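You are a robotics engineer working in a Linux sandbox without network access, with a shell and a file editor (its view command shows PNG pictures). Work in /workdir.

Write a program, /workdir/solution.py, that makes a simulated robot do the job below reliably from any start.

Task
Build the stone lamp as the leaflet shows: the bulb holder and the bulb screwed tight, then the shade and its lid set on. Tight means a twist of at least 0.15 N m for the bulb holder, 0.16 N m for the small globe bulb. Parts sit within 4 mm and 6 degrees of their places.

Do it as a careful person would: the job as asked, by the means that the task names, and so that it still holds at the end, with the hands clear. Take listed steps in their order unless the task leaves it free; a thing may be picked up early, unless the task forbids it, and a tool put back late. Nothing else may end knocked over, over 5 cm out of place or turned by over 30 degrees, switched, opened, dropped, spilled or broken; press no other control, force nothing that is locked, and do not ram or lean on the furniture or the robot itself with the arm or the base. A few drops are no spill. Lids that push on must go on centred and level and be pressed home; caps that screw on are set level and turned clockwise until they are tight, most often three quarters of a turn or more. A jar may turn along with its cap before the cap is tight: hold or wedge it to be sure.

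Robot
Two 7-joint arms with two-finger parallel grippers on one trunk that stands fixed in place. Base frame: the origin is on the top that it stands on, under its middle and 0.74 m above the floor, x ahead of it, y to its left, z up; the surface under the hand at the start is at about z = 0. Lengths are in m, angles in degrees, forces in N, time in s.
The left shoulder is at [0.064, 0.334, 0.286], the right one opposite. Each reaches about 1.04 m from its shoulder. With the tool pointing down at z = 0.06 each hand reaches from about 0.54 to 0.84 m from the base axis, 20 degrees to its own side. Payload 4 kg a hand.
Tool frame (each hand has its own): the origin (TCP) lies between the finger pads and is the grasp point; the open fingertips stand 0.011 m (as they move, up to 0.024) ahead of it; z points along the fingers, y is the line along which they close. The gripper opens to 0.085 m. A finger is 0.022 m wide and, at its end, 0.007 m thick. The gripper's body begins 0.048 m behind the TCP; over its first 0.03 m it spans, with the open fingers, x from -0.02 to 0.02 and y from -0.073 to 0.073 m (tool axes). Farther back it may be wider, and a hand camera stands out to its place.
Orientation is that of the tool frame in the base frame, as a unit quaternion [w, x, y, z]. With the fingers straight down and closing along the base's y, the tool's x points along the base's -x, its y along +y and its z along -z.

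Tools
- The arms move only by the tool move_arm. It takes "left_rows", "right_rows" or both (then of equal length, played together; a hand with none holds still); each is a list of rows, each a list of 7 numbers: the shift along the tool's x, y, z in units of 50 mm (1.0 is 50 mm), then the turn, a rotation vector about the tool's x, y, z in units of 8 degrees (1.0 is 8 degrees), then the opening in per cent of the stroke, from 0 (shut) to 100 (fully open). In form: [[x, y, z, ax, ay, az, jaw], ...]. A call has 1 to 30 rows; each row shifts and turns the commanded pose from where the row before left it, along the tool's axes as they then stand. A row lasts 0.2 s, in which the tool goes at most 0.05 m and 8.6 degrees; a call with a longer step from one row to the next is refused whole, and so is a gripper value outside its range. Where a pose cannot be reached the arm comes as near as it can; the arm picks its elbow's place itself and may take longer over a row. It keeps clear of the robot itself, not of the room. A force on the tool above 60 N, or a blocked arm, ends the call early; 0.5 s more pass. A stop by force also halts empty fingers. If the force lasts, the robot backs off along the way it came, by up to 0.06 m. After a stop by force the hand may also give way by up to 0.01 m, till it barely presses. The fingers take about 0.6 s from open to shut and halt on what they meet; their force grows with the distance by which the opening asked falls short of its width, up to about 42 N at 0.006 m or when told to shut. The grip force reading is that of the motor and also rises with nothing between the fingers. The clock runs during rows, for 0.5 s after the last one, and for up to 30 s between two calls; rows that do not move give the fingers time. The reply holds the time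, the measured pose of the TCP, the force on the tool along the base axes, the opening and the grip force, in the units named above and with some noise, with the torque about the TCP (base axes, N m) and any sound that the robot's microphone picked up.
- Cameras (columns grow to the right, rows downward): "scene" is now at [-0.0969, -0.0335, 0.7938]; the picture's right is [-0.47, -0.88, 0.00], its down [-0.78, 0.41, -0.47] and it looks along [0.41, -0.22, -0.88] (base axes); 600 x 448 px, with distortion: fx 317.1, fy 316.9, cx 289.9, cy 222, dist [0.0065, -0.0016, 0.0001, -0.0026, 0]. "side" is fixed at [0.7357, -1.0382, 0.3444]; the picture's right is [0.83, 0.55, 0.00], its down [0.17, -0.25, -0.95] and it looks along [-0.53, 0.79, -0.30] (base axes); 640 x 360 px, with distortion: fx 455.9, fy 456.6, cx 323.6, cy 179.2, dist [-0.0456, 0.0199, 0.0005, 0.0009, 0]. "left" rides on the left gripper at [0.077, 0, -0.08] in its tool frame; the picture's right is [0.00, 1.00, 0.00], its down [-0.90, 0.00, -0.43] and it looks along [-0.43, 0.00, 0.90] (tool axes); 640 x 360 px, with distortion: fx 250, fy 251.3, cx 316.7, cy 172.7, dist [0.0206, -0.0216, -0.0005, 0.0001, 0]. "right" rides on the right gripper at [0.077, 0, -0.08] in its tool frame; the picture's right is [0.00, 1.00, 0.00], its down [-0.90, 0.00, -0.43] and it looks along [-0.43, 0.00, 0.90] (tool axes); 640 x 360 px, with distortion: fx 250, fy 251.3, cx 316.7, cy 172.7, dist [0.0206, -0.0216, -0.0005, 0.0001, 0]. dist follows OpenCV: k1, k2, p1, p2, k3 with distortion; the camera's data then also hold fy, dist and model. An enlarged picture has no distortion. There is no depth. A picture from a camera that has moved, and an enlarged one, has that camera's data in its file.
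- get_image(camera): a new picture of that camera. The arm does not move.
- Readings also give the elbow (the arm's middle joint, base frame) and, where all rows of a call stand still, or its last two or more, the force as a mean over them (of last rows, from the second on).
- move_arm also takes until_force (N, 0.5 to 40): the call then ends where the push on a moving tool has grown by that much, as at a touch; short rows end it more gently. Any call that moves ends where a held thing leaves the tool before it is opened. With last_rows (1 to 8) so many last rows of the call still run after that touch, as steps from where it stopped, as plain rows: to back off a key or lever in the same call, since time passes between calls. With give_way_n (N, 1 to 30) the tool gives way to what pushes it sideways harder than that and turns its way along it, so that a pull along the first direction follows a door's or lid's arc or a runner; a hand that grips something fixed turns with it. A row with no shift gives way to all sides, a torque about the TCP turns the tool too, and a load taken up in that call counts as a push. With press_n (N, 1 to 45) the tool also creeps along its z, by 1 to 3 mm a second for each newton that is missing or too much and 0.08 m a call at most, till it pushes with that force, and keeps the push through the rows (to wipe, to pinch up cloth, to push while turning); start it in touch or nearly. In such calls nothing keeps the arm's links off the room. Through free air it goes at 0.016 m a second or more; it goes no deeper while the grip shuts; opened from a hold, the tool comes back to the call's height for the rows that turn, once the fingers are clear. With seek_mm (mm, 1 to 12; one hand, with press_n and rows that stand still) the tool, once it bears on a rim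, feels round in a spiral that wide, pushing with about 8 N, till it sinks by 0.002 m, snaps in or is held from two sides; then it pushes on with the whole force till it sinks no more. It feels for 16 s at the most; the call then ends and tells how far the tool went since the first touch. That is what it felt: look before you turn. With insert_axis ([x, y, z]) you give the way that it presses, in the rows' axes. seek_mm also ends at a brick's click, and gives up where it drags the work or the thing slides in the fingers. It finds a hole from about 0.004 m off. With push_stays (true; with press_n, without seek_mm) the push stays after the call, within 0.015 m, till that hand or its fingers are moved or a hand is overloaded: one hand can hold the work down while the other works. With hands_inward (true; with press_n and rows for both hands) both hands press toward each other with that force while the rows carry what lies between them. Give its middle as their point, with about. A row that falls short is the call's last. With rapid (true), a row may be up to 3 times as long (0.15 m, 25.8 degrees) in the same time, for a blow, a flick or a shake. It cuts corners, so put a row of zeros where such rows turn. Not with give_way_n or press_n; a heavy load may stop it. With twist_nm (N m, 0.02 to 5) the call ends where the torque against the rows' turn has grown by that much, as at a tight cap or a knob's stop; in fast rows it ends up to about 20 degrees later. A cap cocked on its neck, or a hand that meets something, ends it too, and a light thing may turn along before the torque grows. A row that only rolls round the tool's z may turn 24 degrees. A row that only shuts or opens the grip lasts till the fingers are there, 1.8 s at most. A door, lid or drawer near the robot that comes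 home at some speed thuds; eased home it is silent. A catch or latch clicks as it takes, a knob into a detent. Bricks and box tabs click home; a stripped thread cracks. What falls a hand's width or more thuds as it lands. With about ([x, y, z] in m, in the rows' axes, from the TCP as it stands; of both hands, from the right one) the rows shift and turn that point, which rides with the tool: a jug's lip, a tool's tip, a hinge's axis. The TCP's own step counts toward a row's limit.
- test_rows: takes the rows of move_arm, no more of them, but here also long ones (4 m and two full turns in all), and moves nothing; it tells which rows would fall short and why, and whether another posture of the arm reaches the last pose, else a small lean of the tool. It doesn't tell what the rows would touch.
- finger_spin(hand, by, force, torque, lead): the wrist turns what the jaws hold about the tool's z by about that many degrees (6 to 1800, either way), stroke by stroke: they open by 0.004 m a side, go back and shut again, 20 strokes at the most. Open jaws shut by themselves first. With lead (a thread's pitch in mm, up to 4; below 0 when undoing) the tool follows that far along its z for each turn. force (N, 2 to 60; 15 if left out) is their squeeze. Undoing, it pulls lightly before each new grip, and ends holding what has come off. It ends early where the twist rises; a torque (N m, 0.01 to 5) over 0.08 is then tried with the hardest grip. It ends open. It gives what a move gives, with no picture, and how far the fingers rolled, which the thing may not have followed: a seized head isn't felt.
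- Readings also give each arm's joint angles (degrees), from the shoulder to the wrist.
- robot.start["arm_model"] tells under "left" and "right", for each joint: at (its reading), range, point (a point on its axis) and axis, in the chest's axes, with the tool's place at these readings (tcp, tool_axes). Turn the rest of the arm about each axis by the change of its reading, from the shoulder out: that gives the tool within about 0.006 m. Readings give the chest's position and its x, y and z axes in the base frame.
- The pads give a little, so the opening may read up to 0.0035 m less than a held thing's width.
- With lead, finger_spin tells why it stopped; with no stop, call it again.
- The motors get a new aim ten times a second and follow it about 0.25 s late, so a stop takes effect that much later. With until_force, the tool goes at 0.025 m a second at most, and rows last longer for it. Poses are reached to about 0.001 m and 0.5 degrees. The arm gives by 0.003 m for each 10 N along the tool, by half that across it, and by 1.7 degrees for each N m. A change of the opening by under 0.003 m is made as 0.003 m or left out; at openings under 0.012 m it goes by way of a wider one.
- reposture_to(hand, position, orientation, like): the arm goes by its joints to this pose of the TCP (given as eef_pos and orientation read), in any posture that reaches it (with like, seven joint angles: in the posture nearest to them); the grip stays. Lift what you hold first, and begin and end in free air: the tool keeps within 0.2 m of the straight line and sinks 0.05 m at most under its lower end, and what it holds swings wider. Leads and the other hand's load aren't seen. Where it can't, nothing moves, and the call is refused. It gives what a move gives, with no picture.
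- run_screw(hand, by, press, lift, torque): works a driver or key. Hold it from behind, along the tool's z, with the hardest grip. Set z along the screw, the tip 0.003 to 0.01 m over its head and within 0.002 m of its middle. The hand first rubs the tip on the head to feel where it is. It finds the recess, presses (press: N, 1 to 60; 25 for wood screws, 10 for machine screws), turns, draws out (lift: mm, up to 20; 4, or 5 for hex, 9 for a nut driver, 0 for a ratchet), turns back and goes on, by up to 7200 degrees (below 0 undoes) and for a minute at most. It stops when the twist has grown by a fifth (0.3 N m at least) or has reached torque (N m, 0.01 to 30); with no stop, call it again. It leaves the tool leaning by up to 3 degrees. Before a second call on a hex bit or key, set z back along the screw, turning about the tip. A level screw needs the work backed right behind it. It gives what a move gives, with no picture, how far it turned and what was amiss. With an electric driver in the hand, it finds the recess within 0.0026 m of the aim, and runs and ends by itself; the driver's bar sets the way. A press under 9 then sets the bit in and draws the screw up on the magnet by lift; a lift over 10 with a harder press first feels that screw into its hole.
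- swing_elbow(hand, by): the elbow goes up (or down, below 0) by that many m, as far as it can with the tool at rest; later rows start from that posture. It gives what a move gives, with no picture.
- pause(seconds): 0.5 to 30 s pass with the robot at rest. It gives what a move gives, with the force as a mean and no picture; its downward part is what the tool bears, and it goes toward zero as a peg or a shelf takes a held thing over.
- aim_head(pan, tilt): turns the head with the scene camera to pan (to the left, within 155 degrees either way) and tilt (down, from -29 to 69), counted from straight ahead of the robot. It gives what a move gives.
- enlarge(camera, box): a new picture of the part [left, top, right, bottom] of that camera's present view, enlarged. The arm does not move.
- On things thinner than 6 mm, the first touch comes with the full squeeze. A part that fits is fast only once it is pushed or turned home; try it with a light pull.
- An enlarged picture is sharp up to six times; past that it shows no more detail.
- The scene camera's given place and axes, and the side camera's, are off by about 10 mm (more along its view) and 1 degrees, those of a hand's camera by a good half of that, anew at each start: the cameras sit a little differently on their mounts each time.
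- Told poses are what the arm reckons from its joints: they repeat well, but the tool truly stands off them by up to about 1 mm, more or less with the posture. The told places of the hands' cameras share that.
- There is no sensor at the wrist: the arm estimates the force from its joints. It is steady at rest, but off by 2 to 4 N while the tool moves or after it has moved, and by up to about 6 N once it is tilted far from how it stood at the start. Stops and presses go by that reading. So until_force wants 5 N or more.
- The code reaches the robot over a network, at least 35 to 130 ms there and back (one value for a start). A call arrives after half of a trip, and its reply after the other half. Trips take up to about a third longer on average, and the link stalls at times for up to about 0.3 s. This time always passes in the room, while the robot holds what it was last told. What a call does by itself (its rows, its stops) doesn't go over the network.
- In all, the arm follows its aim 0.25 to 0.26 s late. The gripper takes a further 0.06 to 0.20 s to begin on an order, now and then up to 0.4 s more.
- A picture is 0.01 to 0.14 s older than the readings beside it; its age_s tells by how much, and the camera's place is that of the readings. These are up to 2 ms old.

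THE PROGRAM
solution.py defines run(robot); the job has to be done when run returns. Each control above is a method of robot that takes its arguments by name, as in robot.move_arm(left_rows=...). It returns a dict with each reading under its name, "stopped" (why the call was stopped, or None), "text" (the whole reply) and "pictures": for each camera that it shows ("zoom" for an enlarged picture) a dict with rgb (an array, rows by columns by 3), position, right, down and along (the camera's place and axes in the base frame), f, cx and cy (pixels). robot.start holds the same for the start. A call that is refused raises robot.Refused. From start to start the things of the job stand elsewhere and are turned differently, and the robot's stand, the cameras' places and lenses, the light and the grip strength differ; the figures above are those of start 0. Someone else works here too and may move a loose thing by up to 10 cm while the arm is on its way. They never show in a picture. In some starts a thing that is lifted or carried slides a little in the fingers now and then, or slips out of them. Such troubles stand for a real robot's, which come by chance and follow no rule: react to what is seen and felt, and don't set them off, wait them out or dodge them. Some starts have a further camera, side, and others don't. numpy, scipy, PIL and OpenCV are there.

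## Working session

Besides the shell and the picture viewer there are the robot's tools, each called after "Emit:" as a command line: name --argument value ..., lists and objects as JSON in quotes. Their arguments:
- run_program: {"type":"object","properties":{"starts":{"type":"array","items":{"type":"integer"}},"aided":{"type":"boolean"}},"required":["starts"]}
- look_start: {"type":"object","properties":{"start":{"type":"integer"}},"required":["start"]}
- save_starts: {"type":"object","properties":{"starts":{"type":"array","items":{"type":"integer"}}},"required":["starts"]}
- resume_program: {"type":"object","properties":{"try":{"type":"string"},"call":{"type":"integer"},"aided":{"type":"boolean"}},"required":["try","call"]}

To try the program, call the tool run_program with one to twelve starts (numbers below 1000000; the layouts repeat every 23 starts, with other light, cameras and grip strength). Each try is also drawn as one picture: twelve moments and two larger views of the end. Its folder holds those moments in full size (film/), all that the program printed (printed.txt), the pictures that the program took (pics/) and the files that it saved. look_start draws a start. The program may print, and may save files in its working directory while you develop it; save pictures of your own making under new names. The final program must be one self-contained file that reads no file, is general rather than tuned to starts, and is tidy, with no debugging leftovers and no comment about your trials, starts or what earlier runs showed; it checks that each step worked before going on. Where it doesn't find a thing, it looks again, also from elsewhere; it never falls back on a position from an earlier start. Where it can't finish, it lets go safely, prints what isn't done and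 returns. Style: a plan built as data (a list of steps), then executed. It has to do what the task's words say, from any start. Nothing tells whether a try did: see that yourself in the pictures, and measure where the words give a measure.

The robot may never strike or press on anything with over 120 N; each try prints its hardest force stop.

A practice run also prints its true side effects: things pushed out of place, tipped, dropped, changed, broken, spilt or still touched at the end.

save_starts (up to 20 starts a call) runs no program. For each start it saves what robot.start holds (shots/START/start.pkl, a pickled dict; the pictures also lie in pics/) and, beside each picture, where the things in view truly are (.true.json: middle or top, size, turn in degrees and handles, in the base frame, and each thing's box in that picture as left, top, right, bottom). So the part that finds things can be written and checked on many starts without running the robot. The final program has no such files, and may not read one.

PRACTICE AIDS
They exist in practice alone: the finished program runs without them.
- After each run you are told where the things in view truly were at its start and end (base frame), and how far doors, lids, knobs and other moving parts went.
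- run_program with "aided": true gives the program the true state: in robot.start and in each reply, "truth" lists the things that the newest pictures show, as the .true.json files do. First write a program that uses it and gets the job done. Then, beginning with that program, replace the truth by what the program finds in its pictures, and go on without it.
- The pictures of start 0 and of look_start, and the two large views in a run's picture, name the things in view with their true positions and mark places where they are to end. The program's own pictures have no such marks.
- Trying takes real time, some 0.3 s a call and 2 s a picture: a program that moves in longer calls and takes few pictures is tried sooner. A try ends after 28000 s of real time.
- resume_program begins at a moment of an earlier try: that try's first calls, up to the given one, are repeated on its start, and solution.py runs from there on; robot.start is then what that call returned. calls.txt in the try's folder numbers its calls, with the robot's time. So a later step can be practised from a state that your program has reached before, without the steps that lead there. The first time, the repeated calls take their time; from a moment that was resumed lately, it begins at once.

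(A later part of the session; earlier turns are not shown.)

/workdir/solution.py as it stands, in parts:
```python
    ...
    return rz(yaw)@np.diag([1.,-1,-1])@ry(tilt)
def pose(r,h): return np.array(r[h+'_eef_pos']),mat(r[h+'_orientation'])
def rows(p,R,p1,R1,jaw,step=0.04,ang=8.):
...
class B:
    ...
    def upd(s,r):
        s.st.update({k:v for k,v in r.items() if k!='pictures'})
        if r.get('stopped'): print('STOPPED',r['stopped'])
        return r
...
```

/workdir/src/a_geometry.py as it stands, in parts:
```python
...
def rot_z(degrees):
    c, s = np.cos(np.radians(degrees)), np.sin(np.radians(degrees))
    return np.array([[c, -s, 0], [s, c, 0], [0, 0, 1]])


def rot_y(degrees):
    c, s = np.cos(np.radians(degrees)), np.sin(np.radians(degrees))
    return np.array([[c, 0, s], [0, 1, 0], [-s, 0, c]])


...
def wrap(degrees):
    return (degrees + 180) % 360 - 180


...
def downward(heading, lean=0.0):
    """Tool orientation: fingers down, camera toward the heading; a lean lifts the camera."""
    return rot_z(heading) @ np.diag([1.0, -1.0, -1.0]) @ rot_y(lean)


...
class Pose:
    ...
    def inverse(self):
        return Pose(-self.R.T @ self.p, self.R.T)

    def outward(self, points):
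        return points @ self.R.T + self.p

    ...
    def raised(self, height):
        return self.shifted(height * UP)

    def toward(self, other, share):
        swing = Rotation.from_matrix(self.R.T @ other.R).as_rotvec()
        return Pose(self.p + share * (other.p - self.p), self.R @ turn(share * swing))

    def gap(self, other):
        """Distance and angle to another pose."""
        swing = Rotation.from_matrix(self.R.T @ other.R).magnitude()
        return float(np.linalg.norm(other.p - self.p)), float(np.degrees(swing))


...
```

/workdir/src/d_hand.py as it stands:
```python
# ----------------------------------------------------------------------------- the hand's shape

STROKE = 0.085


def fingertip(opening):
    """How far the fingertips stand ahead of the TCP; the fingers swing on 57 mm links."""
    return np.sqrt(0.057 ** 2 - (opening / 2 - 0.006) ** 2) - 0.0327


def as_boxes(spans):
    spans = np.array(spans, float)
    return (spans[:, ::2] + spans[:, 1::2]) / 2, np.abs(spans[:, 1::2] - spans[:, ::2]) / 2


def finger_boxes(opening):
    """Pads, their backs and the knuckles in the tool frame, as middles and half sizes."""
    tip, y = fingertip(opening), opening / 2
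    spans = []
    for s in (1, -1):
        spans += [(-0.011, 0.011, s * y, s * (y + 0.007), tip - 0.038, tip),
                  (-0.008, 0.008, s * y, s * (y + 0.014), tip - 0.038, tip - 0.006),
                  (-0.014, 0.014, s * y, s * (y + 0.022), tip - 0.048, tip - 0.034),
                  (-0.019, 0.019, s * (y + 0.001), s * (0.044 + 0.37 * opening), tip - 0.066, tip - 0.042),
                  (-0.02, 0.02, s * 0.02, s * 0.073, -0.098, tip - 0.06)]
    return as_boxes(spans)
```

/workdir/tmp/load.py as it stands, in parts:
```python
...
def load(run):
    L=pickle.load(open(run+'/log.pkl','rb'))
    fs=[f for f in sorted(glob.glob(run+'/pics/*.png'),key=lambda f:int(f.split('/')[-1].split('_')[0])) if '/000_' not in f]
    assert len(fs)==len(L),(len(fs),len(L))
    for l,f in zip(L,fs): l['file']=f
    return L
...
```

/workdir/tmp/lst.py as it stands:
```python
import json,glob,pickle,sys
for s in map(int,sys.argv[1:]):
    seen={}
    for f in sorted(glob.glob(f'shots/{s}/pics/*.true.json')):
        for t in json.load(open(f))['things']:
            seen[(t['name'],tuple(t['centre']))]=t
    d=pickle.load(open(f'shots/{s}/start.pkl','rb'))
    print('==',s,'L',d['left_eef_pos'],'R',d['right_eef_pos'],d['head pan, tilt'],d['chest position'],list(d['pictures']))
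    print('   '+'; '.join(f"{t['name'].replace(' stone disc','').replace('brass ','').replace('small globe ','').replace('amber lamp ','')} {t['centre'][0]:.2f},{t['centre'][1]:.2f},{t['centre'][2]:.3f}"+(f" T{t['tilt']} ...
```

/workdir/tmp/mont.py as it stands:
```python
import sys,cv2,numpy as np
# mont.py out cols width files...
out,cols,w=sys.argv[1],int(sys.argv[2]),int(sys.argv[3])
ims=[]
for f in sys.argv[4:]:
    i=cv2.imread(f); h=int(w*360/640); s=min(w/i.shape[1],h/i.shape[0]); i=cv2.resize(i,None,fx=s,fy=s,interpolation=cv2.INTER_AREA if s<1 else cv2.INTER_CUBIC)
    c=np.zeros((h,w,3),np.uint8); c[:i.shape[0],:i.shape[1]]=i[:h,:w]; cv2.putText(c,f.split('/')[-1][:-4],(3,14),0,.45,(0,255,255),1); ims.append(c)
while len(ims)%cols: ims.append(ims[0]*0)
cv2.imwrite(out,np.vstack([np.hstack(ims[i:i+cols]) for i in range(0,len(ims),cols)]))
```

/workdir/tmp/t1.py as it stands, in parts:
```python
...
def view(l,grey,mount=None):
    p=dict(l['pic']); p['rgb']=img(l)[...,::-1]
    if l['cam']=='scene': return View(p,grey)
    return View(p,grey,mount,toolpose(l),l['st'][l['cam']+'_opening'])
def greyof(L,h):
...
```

```bash
cd /workdir && cat > tmp/xlib.py <<'E'
import pickle, time
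SIDE={'left':1,'right':-1}
def quat(R):
    x,y,z,w=Rotation.from_matrix(R).as_quat(); return [float(w),float(x),float(y),float(z)]
def ik0(h,T):
    s=SIDE[h]; S=np.array([.06,.33*s,.2858]); W=T.p-.3095*T.R[:,2]-S
    d=np.linalg.norm(W); a,b=.4208,.3143
    c=(d*d-a*a-b*b)/(2*a*b)
    if abs(c)>1: return None
    j4=np.degrees(np.arccos(c)); az=np.degrees(np.arctan2(W[1],W[0]))
    j2=np.degrees(np.arccos(W[2]/d)-np.arcsin(b*np.sin(np.radians(j4))/d))
    M=(rot_z(az)@rot_y(j2+j4)).T@T.R@rot_z(180)
    e=Rotation.from_matrix(M).as_euler('ZYZ',degrees=True)
    if abs(e[0])>90: e=np.array([wrap(e[0]+180),-e[1],wrap(e[2]+180)])
    return [float(v) for v in (-s*az,j2,0,j4,s*e[0],e[1],s*e[2])]
def P(x,y,z,R): return Pose(np.array([x,y,z],float),R)
class X:
    def __init__(s,robot): s.r=robot; s.st=dict(robot.start); s.log=[]; s.jaw={'left':100,'right':100}
    def upd(s,r,say=False):
        s.st.update({k:v for k,v in r.items() if k!='pictures'})
        if r.get('stopped'): print('STOPPED',r['stopped'])
        if say: print('   ',' | '.join(l for l in r['text'].split('\n') if not l.startswith(('left','right','chest','head','t:','truth')))[:600])
        return r
    def pose(s,h):
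        q=s.st[h+'_orientation']; return Pose(np.array(s.st[h+'_eef_pos']),Rotation.from_quat([*q[1:],q[0]]).as_matrix())
    def rep(s,h,tag): print(tag,h,s.st[h+'_eef_pos'],'open',s.st[h+'_opening'],'F',s.st[h+'_contact_force'],'M',s.st[h+'_torque'],'t',s.st['t'])
    def jump(s,h,T): return s.upd(s.r.reposture_to(hand=h,position=[float(v) for v in T.p],orientation=quat(T.R),like=ik0(h,T)))
    def line(s,h,*Ts,step=.04,say=False,**kw):
        rs=[]; a=s.pose(h)
        for T in Ts:
            d,an=a.gap(T); n=int(max(1,np.ceil(d/step),np.ceil(an/8))); b=a
            for i in range(n):
                c=a.toward(T,(i+1)/n); e=b.inverse()@c; b=c
                rs.append([float(v) for v in (*(e.p/.05),*(Rotation.from_matrix(e.R).as_rotvec(degrees=True)/8),s.jaw[h])])
            a=T
        for i in range(0,len(rs),30):
            r=s.upd(s.r.move_arm(**{h+'_rows':rs[i:i+30]},**kw),say)
            if r.get('stopped'): break
        return r
    def hold(s,h,n,say=True,**kw): return s.upd(s.r.move_arm(**{h+'_rows':[[0,0,0,0,0,0,s.jaw[h]]]*n},**kw),say)
    def grip(s,h,w):
        s.jaw[h]=float(min(100,100*w/.0853)); return s.hold(h,1,False)
    def still(s): return s.upd(s.r.pause(seconds=.5))
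    def shot(s,cam,box=None,tag=''):
        r=s.r.get_image(camera=cam) if box is None else s.r.enlarge(camera=cam,box=[float(v) for v in box])
        p=list(r['pictures'].values())[0]; s.truth=r.get('truth')
        s.log.append(dict(tag=tag,cam=cam,box=box,pic={k:v for k,v in p.items() if k!='rgb'},truth=r.get('truth'),st={k:v for k,v in s.st.items() if k.startswith(('left','right'))}))
        return p
    def zoom_at(s,cam,Q,k,tag=''):
        T=s.pose(cam); c=T.outward(np.array([.077,0,-.08])); al=T.R@np.array([-.431,0,.9023]); ri=T.R[:,1]; dn=np.cross(al,ri); d=np.array(Q)-c
        u=316.7+250*(d@ri)/(d@al); v=172.7+250*(d@dn)/(d@al); w,h=320/k,180/k
        u=np.clip(u,w,640-w); v=np.clip(v,h,360-h)
        return s.shot(cam,[u-w,v-h,u+w,v+h],tag)
    def tell(s,*names):
        for t in s.truth or []:
            if any(n in t['name'] for n in names): print('      ',t['name'],t['centre'],'yaw',t['yaw'],'tilt',t['tilt'])
    def save(s): pickle.dump(s.log,open('log.pkl','wb'))
E
cat > tmp/x1.py <<'E'
def ringgrasp(c,w,head,lean):
    R=downward(head,lean); tip=fingertip(w)
    low=R@np.array([-.011,0,tip]); at=R@np.array([-.005,0,tip])
    return Pose(np.array([c[0]-at[0],c[1]-at[1],c[2]+.0015-low[2]]),R)
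def run(robot):
    x=X(robot); rod=np.array([.345,-.215,.172])
    for h in SIDE: x.line(h,Pose(np.array([*x.pose(h).p[:2],.36]),x.pose(h).R))
    x.jump('right',P(.36,-.46,.25,downward(90,55)))
    g=ringgrasp([.409,-.009,.012],.058,-50,28)
    x.jump('left',g.raised(.2)); x.grip('left',.075); x.line('left',g.raised(.02)); x.line('left',g,step=.01); x.grip('left',0); x.rep('left','grip')
    x.line('left',g.raised(.2)); x.still(); x.zoom_at('left',[.409,-.009,.22],3,'held'); x.tell('green')
    o=ringgrasp(rod,.058,-50,28)
    x.line('left',o.raised(.04),o.raised(.006)); x.line('left',o.raised(.005)); x.still(); x.rep('left','above'); x.zoom_at('left',rod,3,'above'); x.zoom_at('right',rod,5,'above');x.tell('green')
    r=x.line('left',o.raised(-.02),step=.004,until_force=6,say=True); x.rep('left','down')
    if r['stopped']:
        x.hold('left',10,press_n=8,seek_mm=4,insert_axis=[float(v) for v in -o.R[2]]); x.rep('left','seek')
    x.zoom_at('right',rod,4,'in');x.tell('green')
    r=x.line('left',Pose(np.array([*x.pose('left').p[:2],o.p[2]-.125]),o.R),step=.01,until_force=8,say=True); x.rep('left','down2')
    x.shot('right',tag='low');x.shot('left',tag='low');x.tell('green','base')
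    x.grip('left',.07); x.line('left',x.pose('left').raised(.16),say=True)
    x.line('left',P(.36,.05,.25,downward(-90,55)))
    # spacer, let go at the top
    g=P(.501,-.466,.012+.0015+fingertip(.022),downward(0))
    x.jump('right',g.raised(.2)); x.grip('right',.04); x.line('right',g.raised(.02)); x.line('right',g,step=.01); x.grip('right',0)
    o=P(*rod,downward(0)).raised(g.p[2]-.012)
    x.line('right',g.raised(.2),o.raised(.03),o.raised(.006)); x.line('right',o.raised(.005));x.still(); x.zoom_at('left',rod,6,'sp above')
    r=x.line('right',o.raised(-.02),step=.004,until_force=6,say=True); x.rep('right','down')
    if r['stopped']:
        x.hold('right',10,press_n=8,seek_mm=4); x.rep('right','seek')
    x.zoom_at('left',rod,6,'sp in')
    x.jaw['right']=50; x.hold('right',3); x.line('right',o.raised(.06)); x.shot('left',tag='sp down'); x.tell('green','spacer')
    x.save()
E
cat > tmp/mk.sh <<'E'
#!/bin/bash
# mk.sh files... : concatenates into solution.py
cat "$@" > /workdir/solution.py
E
chmod +x tmp/mk.sh; tmp/mk.sh src/a_geometry.py src/d_hand.py tmp/xlib.py tmp/x1.py
```

```text
(no output)
```

Emit:
run_program --starts '[0]' --aided true

```text
start 0: the program ran to its end; ended at 71 s after 38 calls; force stops 0; side effects: none; picture: runs/010_start0/film.png
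truly, at the start (base frame, m): green stone disc middle [0.409, -0.009, 0.019], turned -180.0 degrees; brass spacer middle [0.458, -0.504, 0.017], turned -87.0 degrees; red stone disc middle [0.304, 0.035, 0.019], turned -160.0 degrees; brass spacer middle [0.417, -0.529, 0.017], turned 83.0 degrees; blue stone disc middle [0.28, -0.363, 0.019], turned -167.0 degrees; brass spacer middle [0.501, -0.466, 0.017], turned -122.0 degrees; yellow stone disc middle [0.322, 0.14, 0.007], turned -10.0 degrees; brass spacer middle [0.398, -0.421, 0.017], turned 121.0 degrees; purple stone disc middle [0.475, -0.084, 0.019], turned -130.0 degrees; brass spacer middle [0.358, -0.632, 0.005], turned 119.0 degrees; white stone disc middle [0.239, -0.046, 0.014], turned 131.0 degrees; amber lamp shade middle [0.375, -0.344, 0.051], turned 177.0 degrees; brass shade lid middle [0.503, -0.595, 0.026], turned -30.0 degrees; bulb holder middle [0.302, -0.454, 0.03], turned 170.0 degrees; small globe bulb middle [0.431, -0.6, 0.025], turned -3.0 degrees; lamp leaflet middle [0.627, -0.03, 0.133], turned -90.0 degrees
truly, at the end (base frame, m): green stone disc middle [0.345, -0.215, 0.048], turned 179.0 degrees; brass spacer middle [0.458, -0.504, 0.017], turned -87.0 degrees; red stone disc middle [0.304, 0.035, 0.019], turned -160.0 degrees; brass spacer middle [0.417, -0.529, 0.017], turned 83.0 degrees; blue stone disc middle [0.28, -0.363, 0.019], turned -167.0 degrees; brass spacer middle [0.345, -0.214, 0.059], turned -121.0 degrees; yellow stone disc middle [0.322, 0.14, 0.007], turned -10.0 degrees; brass spacer middle [0.398, -0.421, 0.017], turned 121.0 degrees; purple stone disc middle [0.475, -0.084, 0.019], turned -130.0 degrees; brass spacer middle [0.358, -0.632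, 0.005], turned 119.0 degrees; white stone disc middle [0.239, -0.046, 0.014], turned 131.0 degrees; amber lamp shade middle [0.375, -0.344, 0.051], turned 177.0 degrees; brass shade lid middle [0.503, -0.595, 0.026], turned -30.0 degrees; bulb holder middle [0.302, -0.454, 0.03], turned 170.0 degrees; small globe bulb middle [0.431, -0.6, 0.025], turned -3.0 degrees; lamp base middle [0.345, -0.215, 0.092], turned -90.0 degrees
grip left [0.4061, -0.0056, 0.0367] open 0.0577 F [-0.4, 0.0, -0.2] M [0.06, -0.09, 0.06] t 29.2
       green stone disc [0.408, -0.009, 0.218] yaw -180.0 tilt 0
above left [0.3421, -0.2116, 0.2004] open 0.0577 F [0.5, 0.8, -0.4] M [0.03, 0.2, -0.09] t 35.9
       green stone disc [0.345, -0.215, 0.182] yaw 180.0 tilt 0
    
down left [0.3421, -0.2113, 0.1756] open 0.0577 F [0.0, -0.1, 1.8] M [0.27, 0.12, 0.02] t 38.0
       green stone disc [0.346, -0.214, 0.157] yaw -180.0 tilt 0
    
down2 left [0.342, -0.2111, 0.0719] open 0.0577 F [-0.3, -3.8, 2.6] M [0.1, 0.12, 0.05] t 42.8
       green stone disc [0.345, -0.214, 0.054] yaw -180.0 tilt 1
       lamp base [0.345, -0.215, 0.092] yaw -90.0 tilt 0
    
    
down right [0.345, -0.215, 0.1781] open 0.022 F [-0.6, 0.8, 0.8] M [0.05, -0.11, -0.03] t 67.9
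    heard: thud
       green stone disc [0.345, -0.215, 0.048] yaw 179.0 tilt 0
       brass spacer [0.458, -0.504, 0.017] yaw -87.0 tilt 0
       brass spacer [0.417, -0.529, 0.017] yaw 83.0 tilt 0
       brass spacer [0.345, -0.214, 0.059] yaw -121.0 tilt 0
       brass spacer [0.398, -0.421, 0.017] yaw 121.0 tilt 0
       brass spacer [0.358, -0.632, 0.005] yaw 119.0 tilt 0
```

```bash
cd /workdir && python tmp/mont.py tmp/a.png 3 533 $(ls runs/010_start0/pics/*.png | grep -v '/000_')
```

```text
(no output)
```

View /workdir/tmp/a.png

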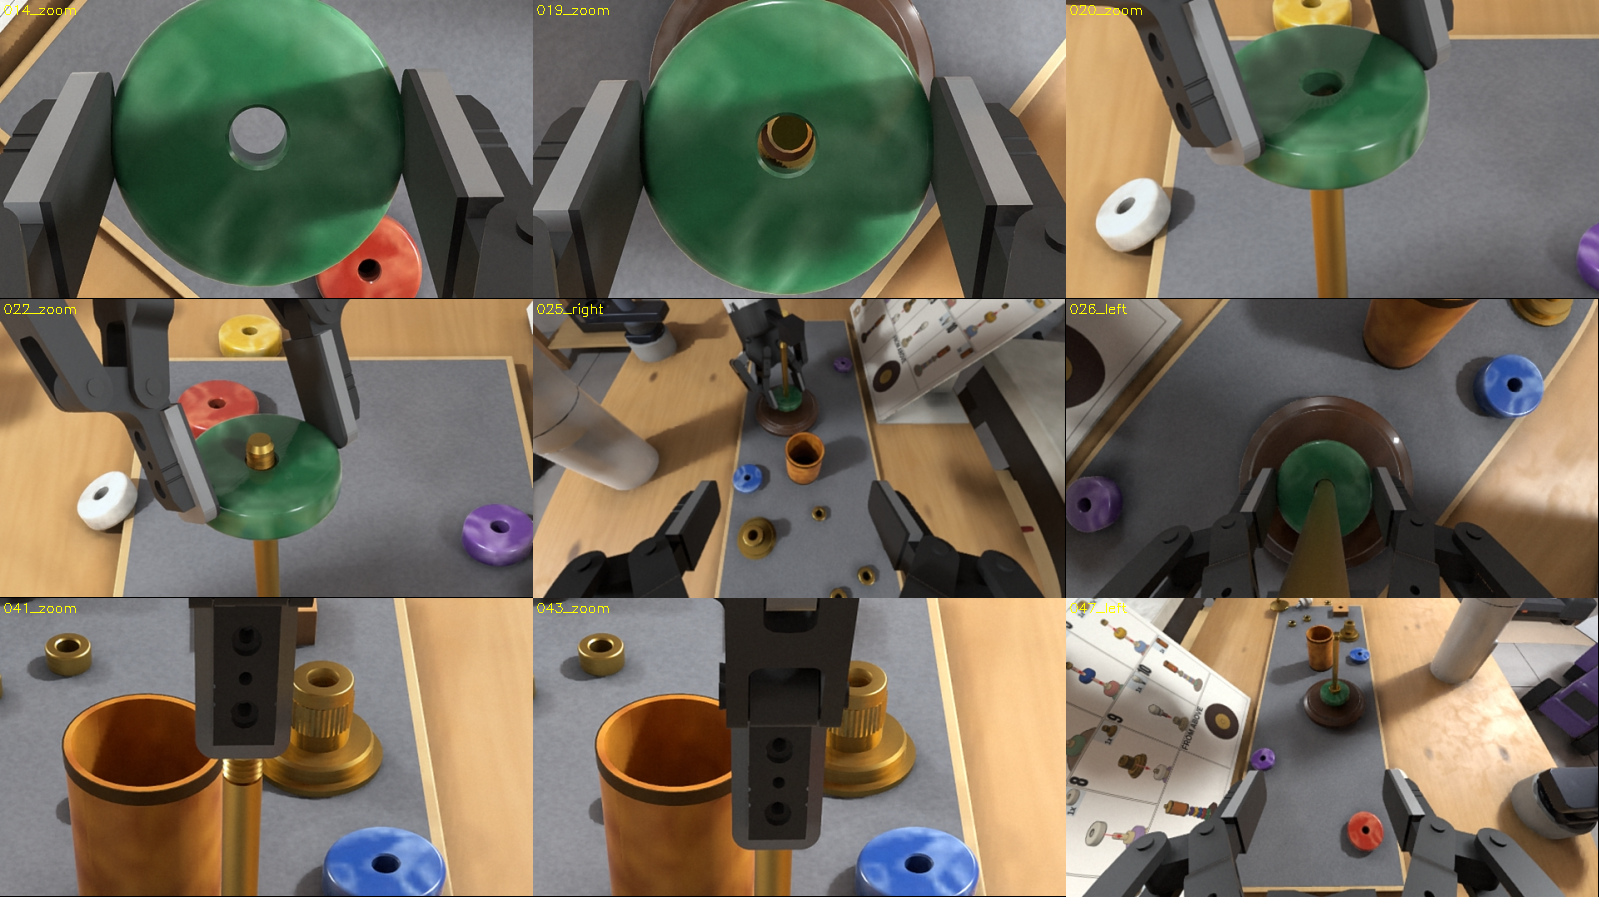

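```bash
cd /workdir && cat > tmp/x2.py <<'E'
def run(robot):
    x=X(robot); rod=np.array([.345,-.215,.172])
    for h in SIDE: x.line(h,Pose(np.array([*x.pose(h).p[:2],.36]),x.pose(h).R))
    x.jump('left',P(.36,-.02,.2,downward(-90,75)) if 0 else P(.36,.0,.30,downward(90,-50)))
    def see(tag,dz=.02,k=4): x.zoom_at('left',rod+[0,0,dz],k,tag); x.tell('holder','base','globe')
    g=P(.302,-.454,.012+.0125+fingertip(.028),downward(0))
    x.jump('right',g.raised(.22)); x.grip('right',.05); x.line('right',g.raised(.02)); x.line('right',g,step=.01); x.grip('right',0); x.rep('right','grip')
    o=P(*rod,downward(0)).raised(g.p[2]-.012)
    x.line('right',g.raised(.22),o.raised(.03),o.raised(.006)); x.line('right',o.raised(.005));x.still(); see('above')
    r=x.line('right',o.raised(-.02),step=.003,until_force=6,say=True); x.rep('right','down'); see('down')
    for i in range(4):
        r=x.upd(robot.finger_spin(hand='right',by=720,force=20,torque=.22,lead=1.5),True); x.rep('right','spin'); see('spin')
        print(r['text'][:300])
        if r['stopped']: break
    x.save()
E
tmp/mk.sh src/a_geometry.py src/d_hand.py tmp/xlib.py tmp/x2.py
```

```text
(no output)
```

Emit:
run_program --starts '[0]' --aided true

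```text
start 0: the program ran to its end; ended at 164 s after 20 calls; force stops 0; side effects: none; picture: runs/011_start0/film.png
truly, at the start (base frame, m): green stone disc middle [0.409, -0.009, 0.019], turned -180.0 degrees; brass spacer middle [0.458, -0.504, 0.017], turned -87.0 degrees; red stone disc middle [0.304, 0.035, 0.019], turned -160.0 degrees; brass spacer middle [0.417, -0.529, 0.017], turned 83.0 degrees; blue stone disc middle [0.28, -0.363, 0.019], turned -167.0 degrees; brass spacer middle [0.501, -0.466, 0.017], turned -122.0 degrees; yellow stone disc middle [0.322, 0.14, 0.007], turned -10.0 degrees; brass spacer middle [0.398, -0.421, 0.017], turned 121.0 degrees; purple stone disc middle [0.475, -0.084, 0.019], turned -130.0 degrees; brass spacer middle [0.358, -0.632, 0.005], turned 119.0 degrees; white stone disc middle [0.239, -0.046, 0.014], turned 131.0 degrees; amber lamp shade middle [0.375, -0.344, 0.051], turned 177.0 degrees; brass shade lid middle [0.503, -0.595, 0.026], turned -30.0 degrees; bulb holder middle [0.302, -0.454, 0.03], turned 170.0 degrees; small globe bulb middle [0.431, -0.6, 0.025], turned -3.0 degrees; lamp leaflet middle [0.627, -0.03, 0.133], turned -90.0 degrees
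truly, at the end (base frame, m): green stone disc middle [0.409, -0.009, 0.019], turned -180.0 degrees; brass spacer middle [0.458, -0.504, 0.017], turned -87.0 degrees; red stone disc middle [0.304, 0.035, 0.019], turned -160.0 degrees; brass spacer middle [0.417, -0.529, 0.017], turned 83.0 degrees; blue stone disc middle [0.28, -0.363, 0.019], turned -167.0 degrees; brass spacer middle [0.501, -0.466, 0.017], turned -122.0 degrees; yellow stone disc middle [0.322, 0.14, 0.007], turned -10.0 degrees; brass spacer middle [0.398, -0.421, 0.017], turned 121.0 degrees; purple stone disc middle [0.475, -0.084, 0.019], turned -130.0 degrees; brass spacer middle [0.358, -0.632, 0.005], turned 119.0 degrees; white stone disc middle [0.239, -0.046, 0.014], turned 131.0 degrees; amber lamp shade middle [0.375, -0.344, 0.051], turned 177.0 degrees; brass shade lid middle [0.503, -0.595, 0.026], turned -30.0 degrees; bulb holder middle [0.345, -0.215, 0.182], turned 170.0 degrees; small globe bulb middle [0.431, -0.6, 0.025], turned -3.0 degrees; lamp base middle [0.345, -0.215, 0.092], turned -92.0 degrees
h as was asked; the commanded pose now lies on the row's line, as far along as the tool got
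    stopped in row 5 (right hand): the force on the tool changed by as much as was asked; the commanded pose now lies on the row's line, as far along as the tool got
down right [0.3443, -0.2146, 0.2038] open 0.0275 F [-2.4, 2.0, 1.3] M [0.11, 0.08, 0.06] t 34.0
       bulb holder [0.345, -0.215, 0.186] yaw 170.0 tilt 0
       small globe bulb [0.431, -0.6, 0.025] yaw -3.0 tilt 75
       lamp base [0.345, -0.215, 0.092] yaw -90.0 tilt 0
    fingers rolled: 720.0 | strokes: 6
spin right [0.3453, -0.2147, 0.2015] open 0.0415 F [-0.2, 0.8, 0.2] M [0.0, 0.07, -0.04] t 92.6
       bulb holder [0.345, -0.215, 0.184] yaw 170.0 tilt 0
       small globe bulb [0.431, -0.6, 0.025] yaw -3.0 tilt 75
       lamp base [0.345, -0.215, 0.092] yaw -90.0 tilt 0
t: 92.6
left_eef_pos: [0.3604, -0.0001, 0.2999]
left_orientation: [0.299, 0.641, 0.64, -0.3]
left_contact_force: [0.2, -0.3, 1.0]
left_mean force: [0.17, -0.07, 1.0]
left_torque: [0.25, 0.05, 0.02]
left_opening: 0.0853
left_gripper_force: 0.1
left_joint angles: [17.1, 10.2, 0.2, 119.8, -64.5, 54.6, 
    fingers rolled: 720.0 | strokes: 6
spin right [0.3447, -0.2147, 0.1997] open 0.0415 F [-0.6, 0.0, -0.9] M [-0.13, 0.04, 0.02] t 152.3
       bulb holder [0.345, -0.215, 0.182] yaw 171.0 tilt 0
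       small globe bulb [0.431, -0.6, 0.025] yaw -3.0 tilt 75
       lamp base [0.345, -0.215, 0.092] yaw -90.0 tilt 0
t: 152.3
left_eef_pos: [0.3604, -0.0001, 0.2999]
left_orientation: [0.299, 0.641, 0.64, -0.3]
left_contact_force: [0.2, -0.1, 1.0]
left_mean force: [0.16, -0.06, 0.96]
left_torque: [0.22, 0.09, 0.02]
left_opening: 0.0853
left_gripper_force: 0.1
left_joint angles: [17.0, 10.2, 0.2, 119.8, -64.5, 54.6
STOPPED the twist at the wrist rose to the torque asked for
    fingers rolled: 2.0 | strokes: 2 | stopped: the twist at the wrist rose to the torque asked for
spin right [0.3443, -0.2148, 0.1996] open 0.0415 F [0.0, -0.6, 0.7] M [0.13, 0.12, -0.05] t 164.0
       bulb holder [0.345, -0.215, 0.182] yaw 170.0 tilt 0
       small globe bulb [0.431, -0.6, 0.025] yaw -3.0 tilt 75
       lamp base [0.345, -0.215, 0.092] yaw -92.0 tilt 0
t: 164.0
left_eef_pos: [0.3604, -0.0001, 0.2999]
left_orientation: [0.299, 0.641, 0.64, -0.3]
left_contact_force: [0.1, 0.2, 0.9]
left_mean force: [0.15, -0.02, 0.95]
left_torque: [0.2, 0.07, 0.03]
left_opening: 0.0853
left_gripper_force: 0.1
left_joint angles: [17.0, 10.2, 0.2, 119.8, -64.5, 54.6,
```

```bash
cd /workdir && cat runs/011_start0/calls.txt | cut -c1-150; cat > tmp/x3.py <<'E'
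def run(robot):
    x=X(robot); rod=np.array([.345,-.215,.172])
    print(robot.start['right_joint angles'],robot.start.get("right joints allow a turn about the tool's z of"))
    def yaws():
        x.shot('left'); return [(t['yaw'],t['centre'][2]) for t in x.truth if 'holder' in t['name'] or 'base' in t['name']]
    x.grip('right',0); x.still()
    def mz():
        v=[]
        for i in range(3): x.still(); v.append(x.st['right_torque'][2])
        return v
    print(0,mz(),yaws())
    for i in range(14):
        x.upd(robot.move_arm(right_rows=[[0,0,0,0,0,.25 if i<6 else .5,0]]))
        print(i,round(Rotation.from_matrix(x.pose('right').R).as_euler('ZYX',degrees=True)[0],1),mz(),yaws())
    x.grip('right',.045); print(mz(),yaws())
E
tmp/mk.sh src/a_geometry.py src/d_hand.py tmp/xlib.py tmp/x3.py
```

```text
1 0.9 s move_arm
2 2.3 s move_arm
3 12.8 s reposture_to
4 21.9 s reposture_to
5 23.0 s move_arm
6 24.8 s move_arm
7 25.9 s move_arm
8 27.1 s move_arm
9 30.6 s move_arm
10 31.3 s move_arm
11 32.4 s pause
12 32.5 s enlarge
13 34.0 s move_arm
14 34.1 s enlarge
15 92.6 s finger_spin
16 92.7 s enlarge
17 152.3 s finger_spin
18 152.3 s enlarge
19 164.0 s finger_spin
20 164.0 s enlarge
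```

Emit:
resume_program --try "011_start0" --call 17 --aided true

```text
start 0: the program ran to its end; ended at 219 s after 81 calls; force stops 0; side effects: none; picture: runs/012_start0/film.png
truly, at the start (base frame, m): green stone disc middle [0.409, -0.009, 0.019], turned -180.0 degrees; brass spacer middle [0.458, -0.504, 0.017], turned -87.0 degrees; red stone disc middle [0.304, 0.035, 0.019], turned -160.0 degrees; brass spacer middle [0.417, -0.529, 0.017], turned 83.0 degrees; blue stone disc middle [0.28, -0.363, 0.019], turned -167.0 degrees; brass spacer middle [0.501, -0.466, 0.017], turned -122.0 degrees; yellow stone disc middle [0.322, 0.14, 0.007], turned -10.0 degrees; brass spacer middle [0.398, -0.421, 0.017], turned 121.0 degrees; purple stone disc middle [0.475, -0.084, 0.019], turned -130.0 degrees; brass spacer middle [0.358, -0.632, 0.005], turned 119.0 degrees; white stone disc middle [0.239, -0.046, 0.014], turned 131.0 degrees; amber lamp shade middle [0.375, -0.344, 0.051], turned 177.0 degrees; brass shade lid middle [0.503, -0.595, 0.026], turned -30.0 degrees; bulb holder middle [0.302, -0.454, 0.03], turned 170.0 degrees; small globe bulb middle [0.431, -0.6, 0.025], turned -3.0 degrees; lamp leaflet middle [0.627, -0.03, 0.133], turned -90.0 degrees
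truly, at the end (base frame, m): green stone disc middle [0.409, -0.009, 0.019], turned -180.0 degrees; brass spacer middle [0.458, -0.504, 0.017], turned -87.0 degrees; red stone disc middle [0.304, 0.035, 0.019], turned -160.0 degrees; brass spacer middle [0.417, -0.529, 0.017], turned 83.0 degrees; blue stone disc middle [0.28, -0.363, 0.019], turned -167.0 degrees; brass spacer middle [0.501, -0.466, 0.017], turned -122.0 degrees; yellow stone disc middle [0.322, 0.14, 0.007], turned -10.0 degrees; brass spacer middle [0.398, -0.421, 0.017], turned 121.0 degrees; purple stone disc middle [0.475, -0.084, 0.019], turned -130.0 degrees; brass spacer middle [0.358, -0.632, 0.005], turned 119.0 degrees; white stone disc middle [0.239, -0.046, 0.014], turned 131.0 degrees; amber lamp shade middle [0.375, -0.344, 0.051], turned 177.0 degrees; brass shade lid middle [0.503, -0.595, 0.026], turned -30.0 degrees; bulb holder middle [0.346, -0.216, 0.182], turned 161.0 degrees; small globe bulb middle [0.431, -0.6, 0.025], turned -3.0 degrees; lamp base middle [0.346, -0.216, 0.092], turned -99.0 degrees
[12.7, 9.0, -9.6, 118.9, 1.1, 53.0, -23.5] None
0 [0.05, 0.04, 0.03] [(171.0, 0.182), (-90.0, 0.092)]
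0 -1.9 [0.27, 0.28, 0.25] [(170.0, 0.182), (-90.0, 0.092)]
1 -3.4 [0.46, 0.42, 0.41] [(170.0, 0.182), (-90.0, 0.092)]
2 -5.7 [0.32, 0.31, 0.3] [(169.0, 0.182), (-91.0, 0.092)]
3 -7.5 [0.53, 0.48, 0.45] [(168.0, 0.182), (-92.0, 0.092)]
4 -9.5 [0.49, 0.43, 0.44] [(168.0, 0.182), (-92.0, 0.092)]
5 -11.4 [0.44, 0.42, 0.39] [(168.0, 0.182), (-92.0, 0.092)]
6 -15.9 [0.41, 0.39, 0.36] [(168.0, 0.182), (-92.0, 0.092)]
7 -19.9 [0.45, 0.43, 0.4] [(167.0, 0.182), (-93.0, 0.092)]
8 -23.9 [0.33, 0.3, 0.25] [(167.0, 0.182), (-93.0, 0.092)]
9 -27.7 [0.28, 0.25, 0.23] [(166.0, 0.182), (-94.0, 0.092)]
10 -31.7 [0.23, 0.22, 0.19] [(166.0, 0.182), (-94.0, 0.092)]
11 -35.7 [0.33, 0.28, 0.27] [(164.0, 0.182), (-96.0, 0.092)]
12 -40.0 [0.26, 0.23, 0.25] [(164.0, 0.182), (-96.0, 0.092)]
13 -43.7 [0.11, 0.14, 0.1] [(161.0, 0.182), (-99.0, 0.092)]
[-0.14, -0.15, -0.14] [(161.0, 0.182), (-99.0, 0.092)]
```

```bash
cd /workdir && python - <<'E'
import sys; sys.path.insert(0,'tmp')
from load import load
L=load('runs/009_start4')
seen={}
for l in L:
    for t in l['truth']: seen[(t['name'],tuple(t['centre']))]=t
for t in seen.values(): print(t['name'],t['centre'],t['tilt'],t['yaw'],t['foot_top_z'])
print([ (l['tag'],l['file'][-12:]) for l in L if l['box'] and l['tag']!='tile'])
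E
python tmp/lst.py 4 | head -1
```

```text
green stone disc [0.34, 0.485, 0.019] 0 -90.0 [0.012, 0.025]
brass spacer [0.383, 0.149, 0.017] 0 126.0 [0.012, 0.021]
red stone disc [0.372, 0.316, 0.019] 0 -22.0 [0.012, 0.025]
brass spacer [0.239, 0.19, 0.017] 0 -103.0 [0.012, 0.021]
blue stone disc [0.152, 0.463, 0.019] 0 34.0 [0.012, 0.025]
brass spacer [0.338, 0.126, 0.017] 0 95.0 [0.012, 0.021]
yellow stone disc [0.37, 0.637, 0.007] 0 -138.0 [0.0, 0.013]
brass spacer [0.409, 0.22, 0.017] 0 58.0 [0.012, 0.021]
purple stone disc [0.386, 0.395, 0.019] 0 -87.0 [0.012, 0.025]
brass spacer [0.274, -0.117, 0.011] 48 146.0 [-0.003, 0.026]
white stone disc [0.26, 0.448, 0.019] 0 -95.0 [0.012, 0.025]
amber lamp shade [0.432, 0.037, 0.046] 17 63.0 [-0.003, 0.095]
brass shade lid [0.423, -0.094, 0.022] 22 21.0 [-0.005, 0.049]
bulb holder [0.211, 0.089, 0.03] 0 -79.0 [0.012, 0.048]
small globe bulb [0.22, -0.065, 0.044] 0 -90.0 [0.015, 0.073]
lamp leaflet [0.527, 0.47, 0.133] 0 -90.0 [0.0, 0.265]
[('green stone disc', '024_zoom.png'), ('red stone disc', '025_zoom.png'), ('blue stone disc', '026_zoom.png'), ('yellow stone disc', '027_zoom.png'), ('purple stone disc', '028_zoom.png'), ('white stone disc', '029_zoom.png'), ('brass spacer', '030_zoom.png'), ('brass spacer', '031_zoom.png'), ('brass spacer', '032_zoom.png'), ('brass spacer', '033_zoom.png'), ('brass spacer', '034_zoom.png'), ('amber lamp shade', '035_zoom.png'), ('brass shade lid', '036_zoom.png'), ('bulb holder', '037_zoom.png'), ('small globe bulb', '038_zoom.png')]
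== 4 L [0.4379, 0.6117, 0.273] R [0.3714, 0.0589, 0.3228] [19.0, 61.4] [0.0001, 0.0001, 0.2857] ['scene', 'right', 'left', 'side']
```

```bash
cd /workdir && cat > tmp/x4.py <<'E'
def run(robot):
    x=X(robot); rod=np.array([.245,.285,.172]); H='right'; D=downward(60)
    for h in SIDE: x.line(h,Pose(np.array([*x.pose(h).p[:2],.36]),x.pose(h).R))
    x.jump('left',P(.36,.52,.38,downward(45,-35)))
    def see(tag,dz=.02,k=4): x.zoom_at('left',rod+[0,0,dz],k,tag); x.tell('holder','base','globe')
    def carry(xy,z,w,base,top,R=D):
        g=P(*xy,z,R); x.jump(H,Pose(np.array([*xy,.3]),R)); x.grip(H,w); x.line(H,g.raised(.02)); x.line(H,g,step=.01); x.grip(H,0); x.rep(H,'grip')
        o=P(*rod[:2],top+z-base,R)
        x.line(H,Pose(np.array([*xy,o.p[2]+.03]),R),o.raised(.03),o.raised(.006)); x.line(H,o.raised(.005)); x.still(); see('above')
        x.line(H,o.raised(-.03),step=.003,until_force=6); x.rep(H,'down'); see('down')
    def spin(lead,n):
        for i in range(n):
            r=x.upd(robot.finger_spin(hand=H,by=720,force=20,torque=.25,lead=lead),True); x.rep(H,'spin'); see('spin')
            if r['stopped']: break
    carry((.211,.089),.012+.0125+fingertip(.028),.05,.012,.172)
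    spin(1,3)
    x.line(H,x.pose(H).raised(.08))
    carry((.22,-.065),.015+.041+.008,.055,.015,.2005)
    spin(2.5,3)
    x.save()
E
tmp/mk.sh src/a_geometry.py src/d_hand.py tmp/xlib.py tmp/x4.py
```

```text
(no output)
```

Emit:
run_program --starts '[4]' --aided true

```text
start 4: the program crashed; ended at 2 s after 3 calls; force stops 0; side effects: none; picture: runs/013_start4/film.png
truly, at the start (base frame, m): green stone disc middle [0.34, 0.485, 0.019], turned -90.0 degrees; brass spacer middle [0.383, 0.149, 0.017], turned 126.0 degrees; red stone disc middle [0.372, 0.316, 0.019], turned -22.0 degrees; brass spacer middle [0.239, 0.19, 0.017], turned -103.0 degrees; blue stone disc middle [0.152, 0.463, 0.019], turned 34.0 degrees; brass spacer middle [0.338, 0.126, 0.017], turned 95.0 degrees; yellow stone disc middle [0.37, 0.637, 0.007], turned -138.0 degrees; brass spacer middle [0.409, 0.22, 0.017], turned 58.0 degrees; purple stone disc middle [0.386, 0.395, 0.019], turned -87.0 degrees; brass spacer middle [0.274, -0.117, 0.011], turned 146.0 degrees; white stone disc middle [0.26, 0.448, 0.019], turned -95.0 degrees; amber lamp shade middle [0.432, 0.037, 0.046], turned 63.0 degrees; brass shade lid middle [0.423, -0.094, 0.022], turned 21.0 degrees; bulb holder middle [0.211, 0.089, 0.03], turned -79.0 degrees; small globe bulb middle [0.22, -0.065, 0.044], turned -90.0 degrees; lamp leaflet middle [0.527, 0.47, 0.133], turned -90.0 degrees
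truly, at the end (base frame, m): green stone disc middle [0.34, 0.485, 0.019], turned -90.0 degrees; brass spacer middle [0.383, 0.149, 0.017], turned 126.0 degrees; red stone disc middle [0.372, 0.316, 0.019], turned -22.0 degrees; brass spacer middle [0.239, 0.19, 0.017], turned -103.0 degrees; blue stone disc middle [0.152, 0.463, 0.019], turned 34.0 degrees; brass spacer middle [0.338, 0.126, 0.017], turned 95.0 degrees; yellow stone disc middle [0.37, 0.637, 0.007], turned -138.0 degrees; brass spacer middle [0.409, 0.22, 0.017], turned 58.0 degrees; purple stone disc middle [0.386, 0.395, 0.019], turned -87.0 degrees; brass spacer middle [0.274, -0.117, 0.011], turned 146.0 degrees; white stone disc middle [0.26, 0.448, 0.019], turned -95.0 degrees; amber lamp shade middle [0.432, 0.037, 0.046], turned 63.0 degrees; brass shade lid middle [0.423, -0.094, 0.022], turned 21.0 degrees; bulb holder middle [0.211, 0.089, 0.03], turned -79.0 degrees; small globe bulb middle [0.22, -0.065, 0.044], turned -90.0 degrees; lamp leaflet middle [0.527, 0.47, 0.133], turned -90.0 degrees
Traceback (most recent call last):
  File "solution.py", line 200, in run
    x.jump('left',P(.36,.52,.38,downward(45,-35)))
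    ~~~~~~^^^^^^^^^^^^^^^^^^^^^^^^^^^^^^^^^^^^^^^^
  File "solution.py", line 166, in jump
    def jump(s,h,T): return s.upd(s.r.reposture_to(hand=h,position=[float(v) for v in T.p],orientation=quat(T.R),like=ik0(h,T)))
                                  ~~~~~~~~~~~~~~~~^^^^^^^^^^^^^^^^^^^^^^^^^^^^^^^^^^^^^^^^^^^^^^^^^^^^^^^^^^^^^^^^^^^^^^^^^^^^^
Refused: it found no way there; nothing moved
```

```bash
cd /workdir && sed -i "s/    x.jump('left',P(.36,.52,.38,downward(45,-35)))/    x.jump('left',P(.38,.56,.38,downward(0)))/; s/x.zoom_at('left',rod+\[0,0,dz\],k,tag)/x.shot('scene',tag=tag); x.zoom_at('right',rod+[0,0,dz],3,tag)/" tmp/x4.py; tmp/mk.sh src/a_geometry.py src/d_hand.py tmp/xlib.py tmp/x4.py
```

```text
(no output)
```

Emit:
run_program --starts '[4]' --aided true

```text
start 4: the program ran to its end; ended at 278 s after 42 calls; force stops 0; side effects: none; picture: runs/014_start4/film.png
truly, at the start (base frame, m): green stone disc middle [0.34, 0.485, 0.019], turned -90.0 degrees; brass spacer middle [0.383, 0.149, 0.017], turned 126.0 degrees; red stone disc middle [0.372, 0.316, 0.019], turned -22.0 degrees; brass spacer middle [0.239, 0.19, 0.017], turned -103.0 degrees; blue stone disc middle [0.152, 0.463, 0.019], turned 34.0 degrees; brass spacer middle [0.338, 0.126, 0.017], turned 95.0 degrees; yellow stone disc middle [0.37, 0.637, 0.007], turned -138.0 degrees; brass spacer middle [0.409, 0.22, 0.017], turned 58.0 degrees; purple stone disc middle [0.386, 0.395, 0.019], turned -87.0 degrees; brass spacer middle [0.274, -0.117, 0.011], turned 146.0 degrees; white stone disc middle [0.26, 0.448, 0.019], turned -95.0 degrees; amber lamp shade middle [0.432, 0.037, 0.046], turned 63.0 degrees; brass shade lid middle [0.423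, -0.094, 0.022], turned 21.0 degrees; bulb holder middle [0.211, 0.089, 0.03], turned -79.0 degrees; small globe bulb middle [0.22, -0.065, 0.044], turned -90.0 degrees; lamp leaflet middle [0.527, 0.47, 0.133], turned -90.0 degrees
truly, at the end (base frame, m): green stone disc middle [0.34, 0.485, 0.019], turned -90.0 degrees; brass spacer middle [0.383, 0.149, 0.017], turned 126.0 degrees; red stone disc middle [0.372, 0.316, 0.019], turned -22.0 degrees; brass spacer middle [0.239, 0.19, 0.017], turned -103.0 degrees; blue stone disc middle [0.152, 0.463, 0.019], turned 34.0 degrees; brass spacer middle [0.338, 0.126, 0.017], turned 95.0 degrees; yellow stone disc middle [0.37, 0.637, 0.007], turned -138.0 degrees; brass spacer middle [0.409, 0.22, 0.017], turned 58.0 degrees; purple stone disc middle [0.386, 0.395, 0.019], turned -87.0 degrees; brass spacer middle [0.274, -0.117, 0.011], turned 145.0 degrees; white stone disc middle [0.26, 0.448, 0.019], turned -95.0 degrees; amber lamp shade middle [0.432, 0.037, 0.046], turned 63.0 degrees; brass shade lid middle [0.424, -0.094, 0.021], turned 21.0 degrees; bulb holder middle [0.245, 0.285, 0.182], turned -76.0 degrees; small globe bulb middle [0.245, 0.285, 0.213], turned -90.0 degrees; lamp base middle [0.245, 0.285, 0.092], turned -90.0 degrees
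ng as the tool got
down right [0.2449, 0.2853, 0.2044] open 0.0276 F [1.1, -2.5, 0.0] M [0.13, 0.01, 0.06] t 31.6
       bulb holder [0.245, 0.285, 0.186] yaw -79.0 tilt 0
       small globe bulb [0.22, -0.065, 0.044] yaw -90.0 tilt 0
       lamp base [0.245, 0.285, 0.092] yaw -90.0 tilt 0
    fingers rolled: 720.0 | strokes: 6
spin right [0.2451, 0.285, 0.2025] open 0.0415 F [1.2, -3.0, -0.6] M [0.54, 0.16, -0.13] t 90.4
       bulb holder [0.245, 0.285, 0.184] yaw -80.0 tilt 0
       small globe bulb [0.22, -0.065, 0.044] yaw -90.0 tilt 0
       lamp base [0.245, 0.285, 0.092] yaw -90.0 tilt 0
STOPPED the twist at the wrist rose to the torque asked for
    fingers rolled: 693.0 | strokes: 7 | stopped: the twist at the wrist rose to the torque asked for
spin right [0.2448, 0.2847, 0.2009] open 0.0415 F [0.8, -2.4, -1.2] M [0.17, 0.19, 0.1] t 157.4
       bulb holder [0.245, 0.285, 0.182] yaw -75.0 tilt 0
       small globe bulb [0.22, -0.065, 0.044] yaw -90.0 tilt 0
       lamp base [0.245, 0.285, 0.092] yaw -90.0 tilt 0
grip right [0.22, -0.0647, 0.0649] open 0.0324 F [1.5, -1.4, -0.1] M [0.2, 0.26, -0.04] t 167.9
       bulb holder [0.245, 0.285, 0.182] yaw -75.0 tilt 0
       small globe bulb [0.245, 0.285, 0.234] yaw -89.0 tilt 0
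       lamp base [0.245, 0.285, 0.092] yaw -90.0 tilt 0
STOPPED stopped in row 8 (right hand): the force on the tool changed by as much as was asked; the commanded pose now lies on the row's line, as far along as the tool got
down right [0.2454, 0.2853, 0.2404] open 0.0324 F [-0.1, -0.9, -0.1] M [0.12, 0.04, 0.07] t 176.3
       bulb holder [0.245, 0.285, 0.182] yaw -75.0 tilt 0
       small globe bulb [0.245, 0.285, 0.22] yaw -90.0 tilt 0
       lamp base [0.245, 0.285, 0.092] yaw -90.0 tilt 0
    fingers rolled: 720.0 | strokes: 6
spin right [0.2452, 0.285, 0.2361] open 0.048 F [0.2, -2.6, -0.6] M [0.46, -0.2, 0.09] t 236.2
       bulb holder [0.245, 0.285, 0.182] yaw -75.0 tilt 0
       small globe bulb [0.245, 0.285, 0.216] yaw -88.0 tilt 0
       lamp base [0.245, 0.285, 0.092] yaw -90.0 tilt 0
STOPPED the twist at the wrist rose to the torque asked for
    fingers rolled: 343.0 | strokes: 5 | stopped: the twist at the wrist rose to the torque asked for
spin right [0.2456, 0.285, 0.2345] open 0.048 F [2.1, -1.5, -0.9] M [0.12, 0.24, 0.04] t 277.8
       bulb holder [0.245, 0.285, 0.182] yaw -76.0 tilt 0
       small globe bulb [0.245, 0.285, 0.213] yaw -90.0 tilt 0
       lamp base [0.245, 0.285, 0.092] yaw -90.0 tilt 0
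```

```bash
cd /workdir && tail -4 runs/014_start4/calls.txt; cat > tmp/x3.py <<'E'
def run(robot):
    x=X(robot)
    def yaws():
        x.shot('scene'); return [(t['name'][:7],t['yaw'],t['centre'][2]) for t in x.truth if 'holder' in t['name'] or 'base' in t['name'] or 'globe' in t['name']]
    def mz():
        x.upd(robot.pause(seconds=.5)); return x.st['right_torque'][2]
    print(mz()); x.grip('right',0)
    print(0,mz(),yaws())
    for i in range(12):
        r=x.upd(robot.move_arm(right_rows=[[0,0,0,0,0,.125 if i<6 else .5,0]]))
        print(i,round(Rotation.from_matrix(x.pose('right').R).as_euler('ZYX',degrees=True)[0],1),mz(),yaws(),r.get('heard'))
    x.grip('right',.05); print(mz(),yaws())
    r=x.upd(robot.finger_spin(hand='right',by=60,force=20,torque=.3,lead=2.3),True); print(yaws())
    r=x.upd(robot.finger_spin(hand='right',by=60,force=20,torque=.8,lead=2.3),True); print(yaws())
    print([k for k in r if not k.startswith(('left','right'))])
E
tmp/mk.sh src/a_geometry.py src/d_hand.py tmp/xlib.py tmp/x3.py
```

```text
39 236.4 s enlarge
40 277.8 s finger_spin
41 277.9 s get_image
42 278.1 s enlarge
```

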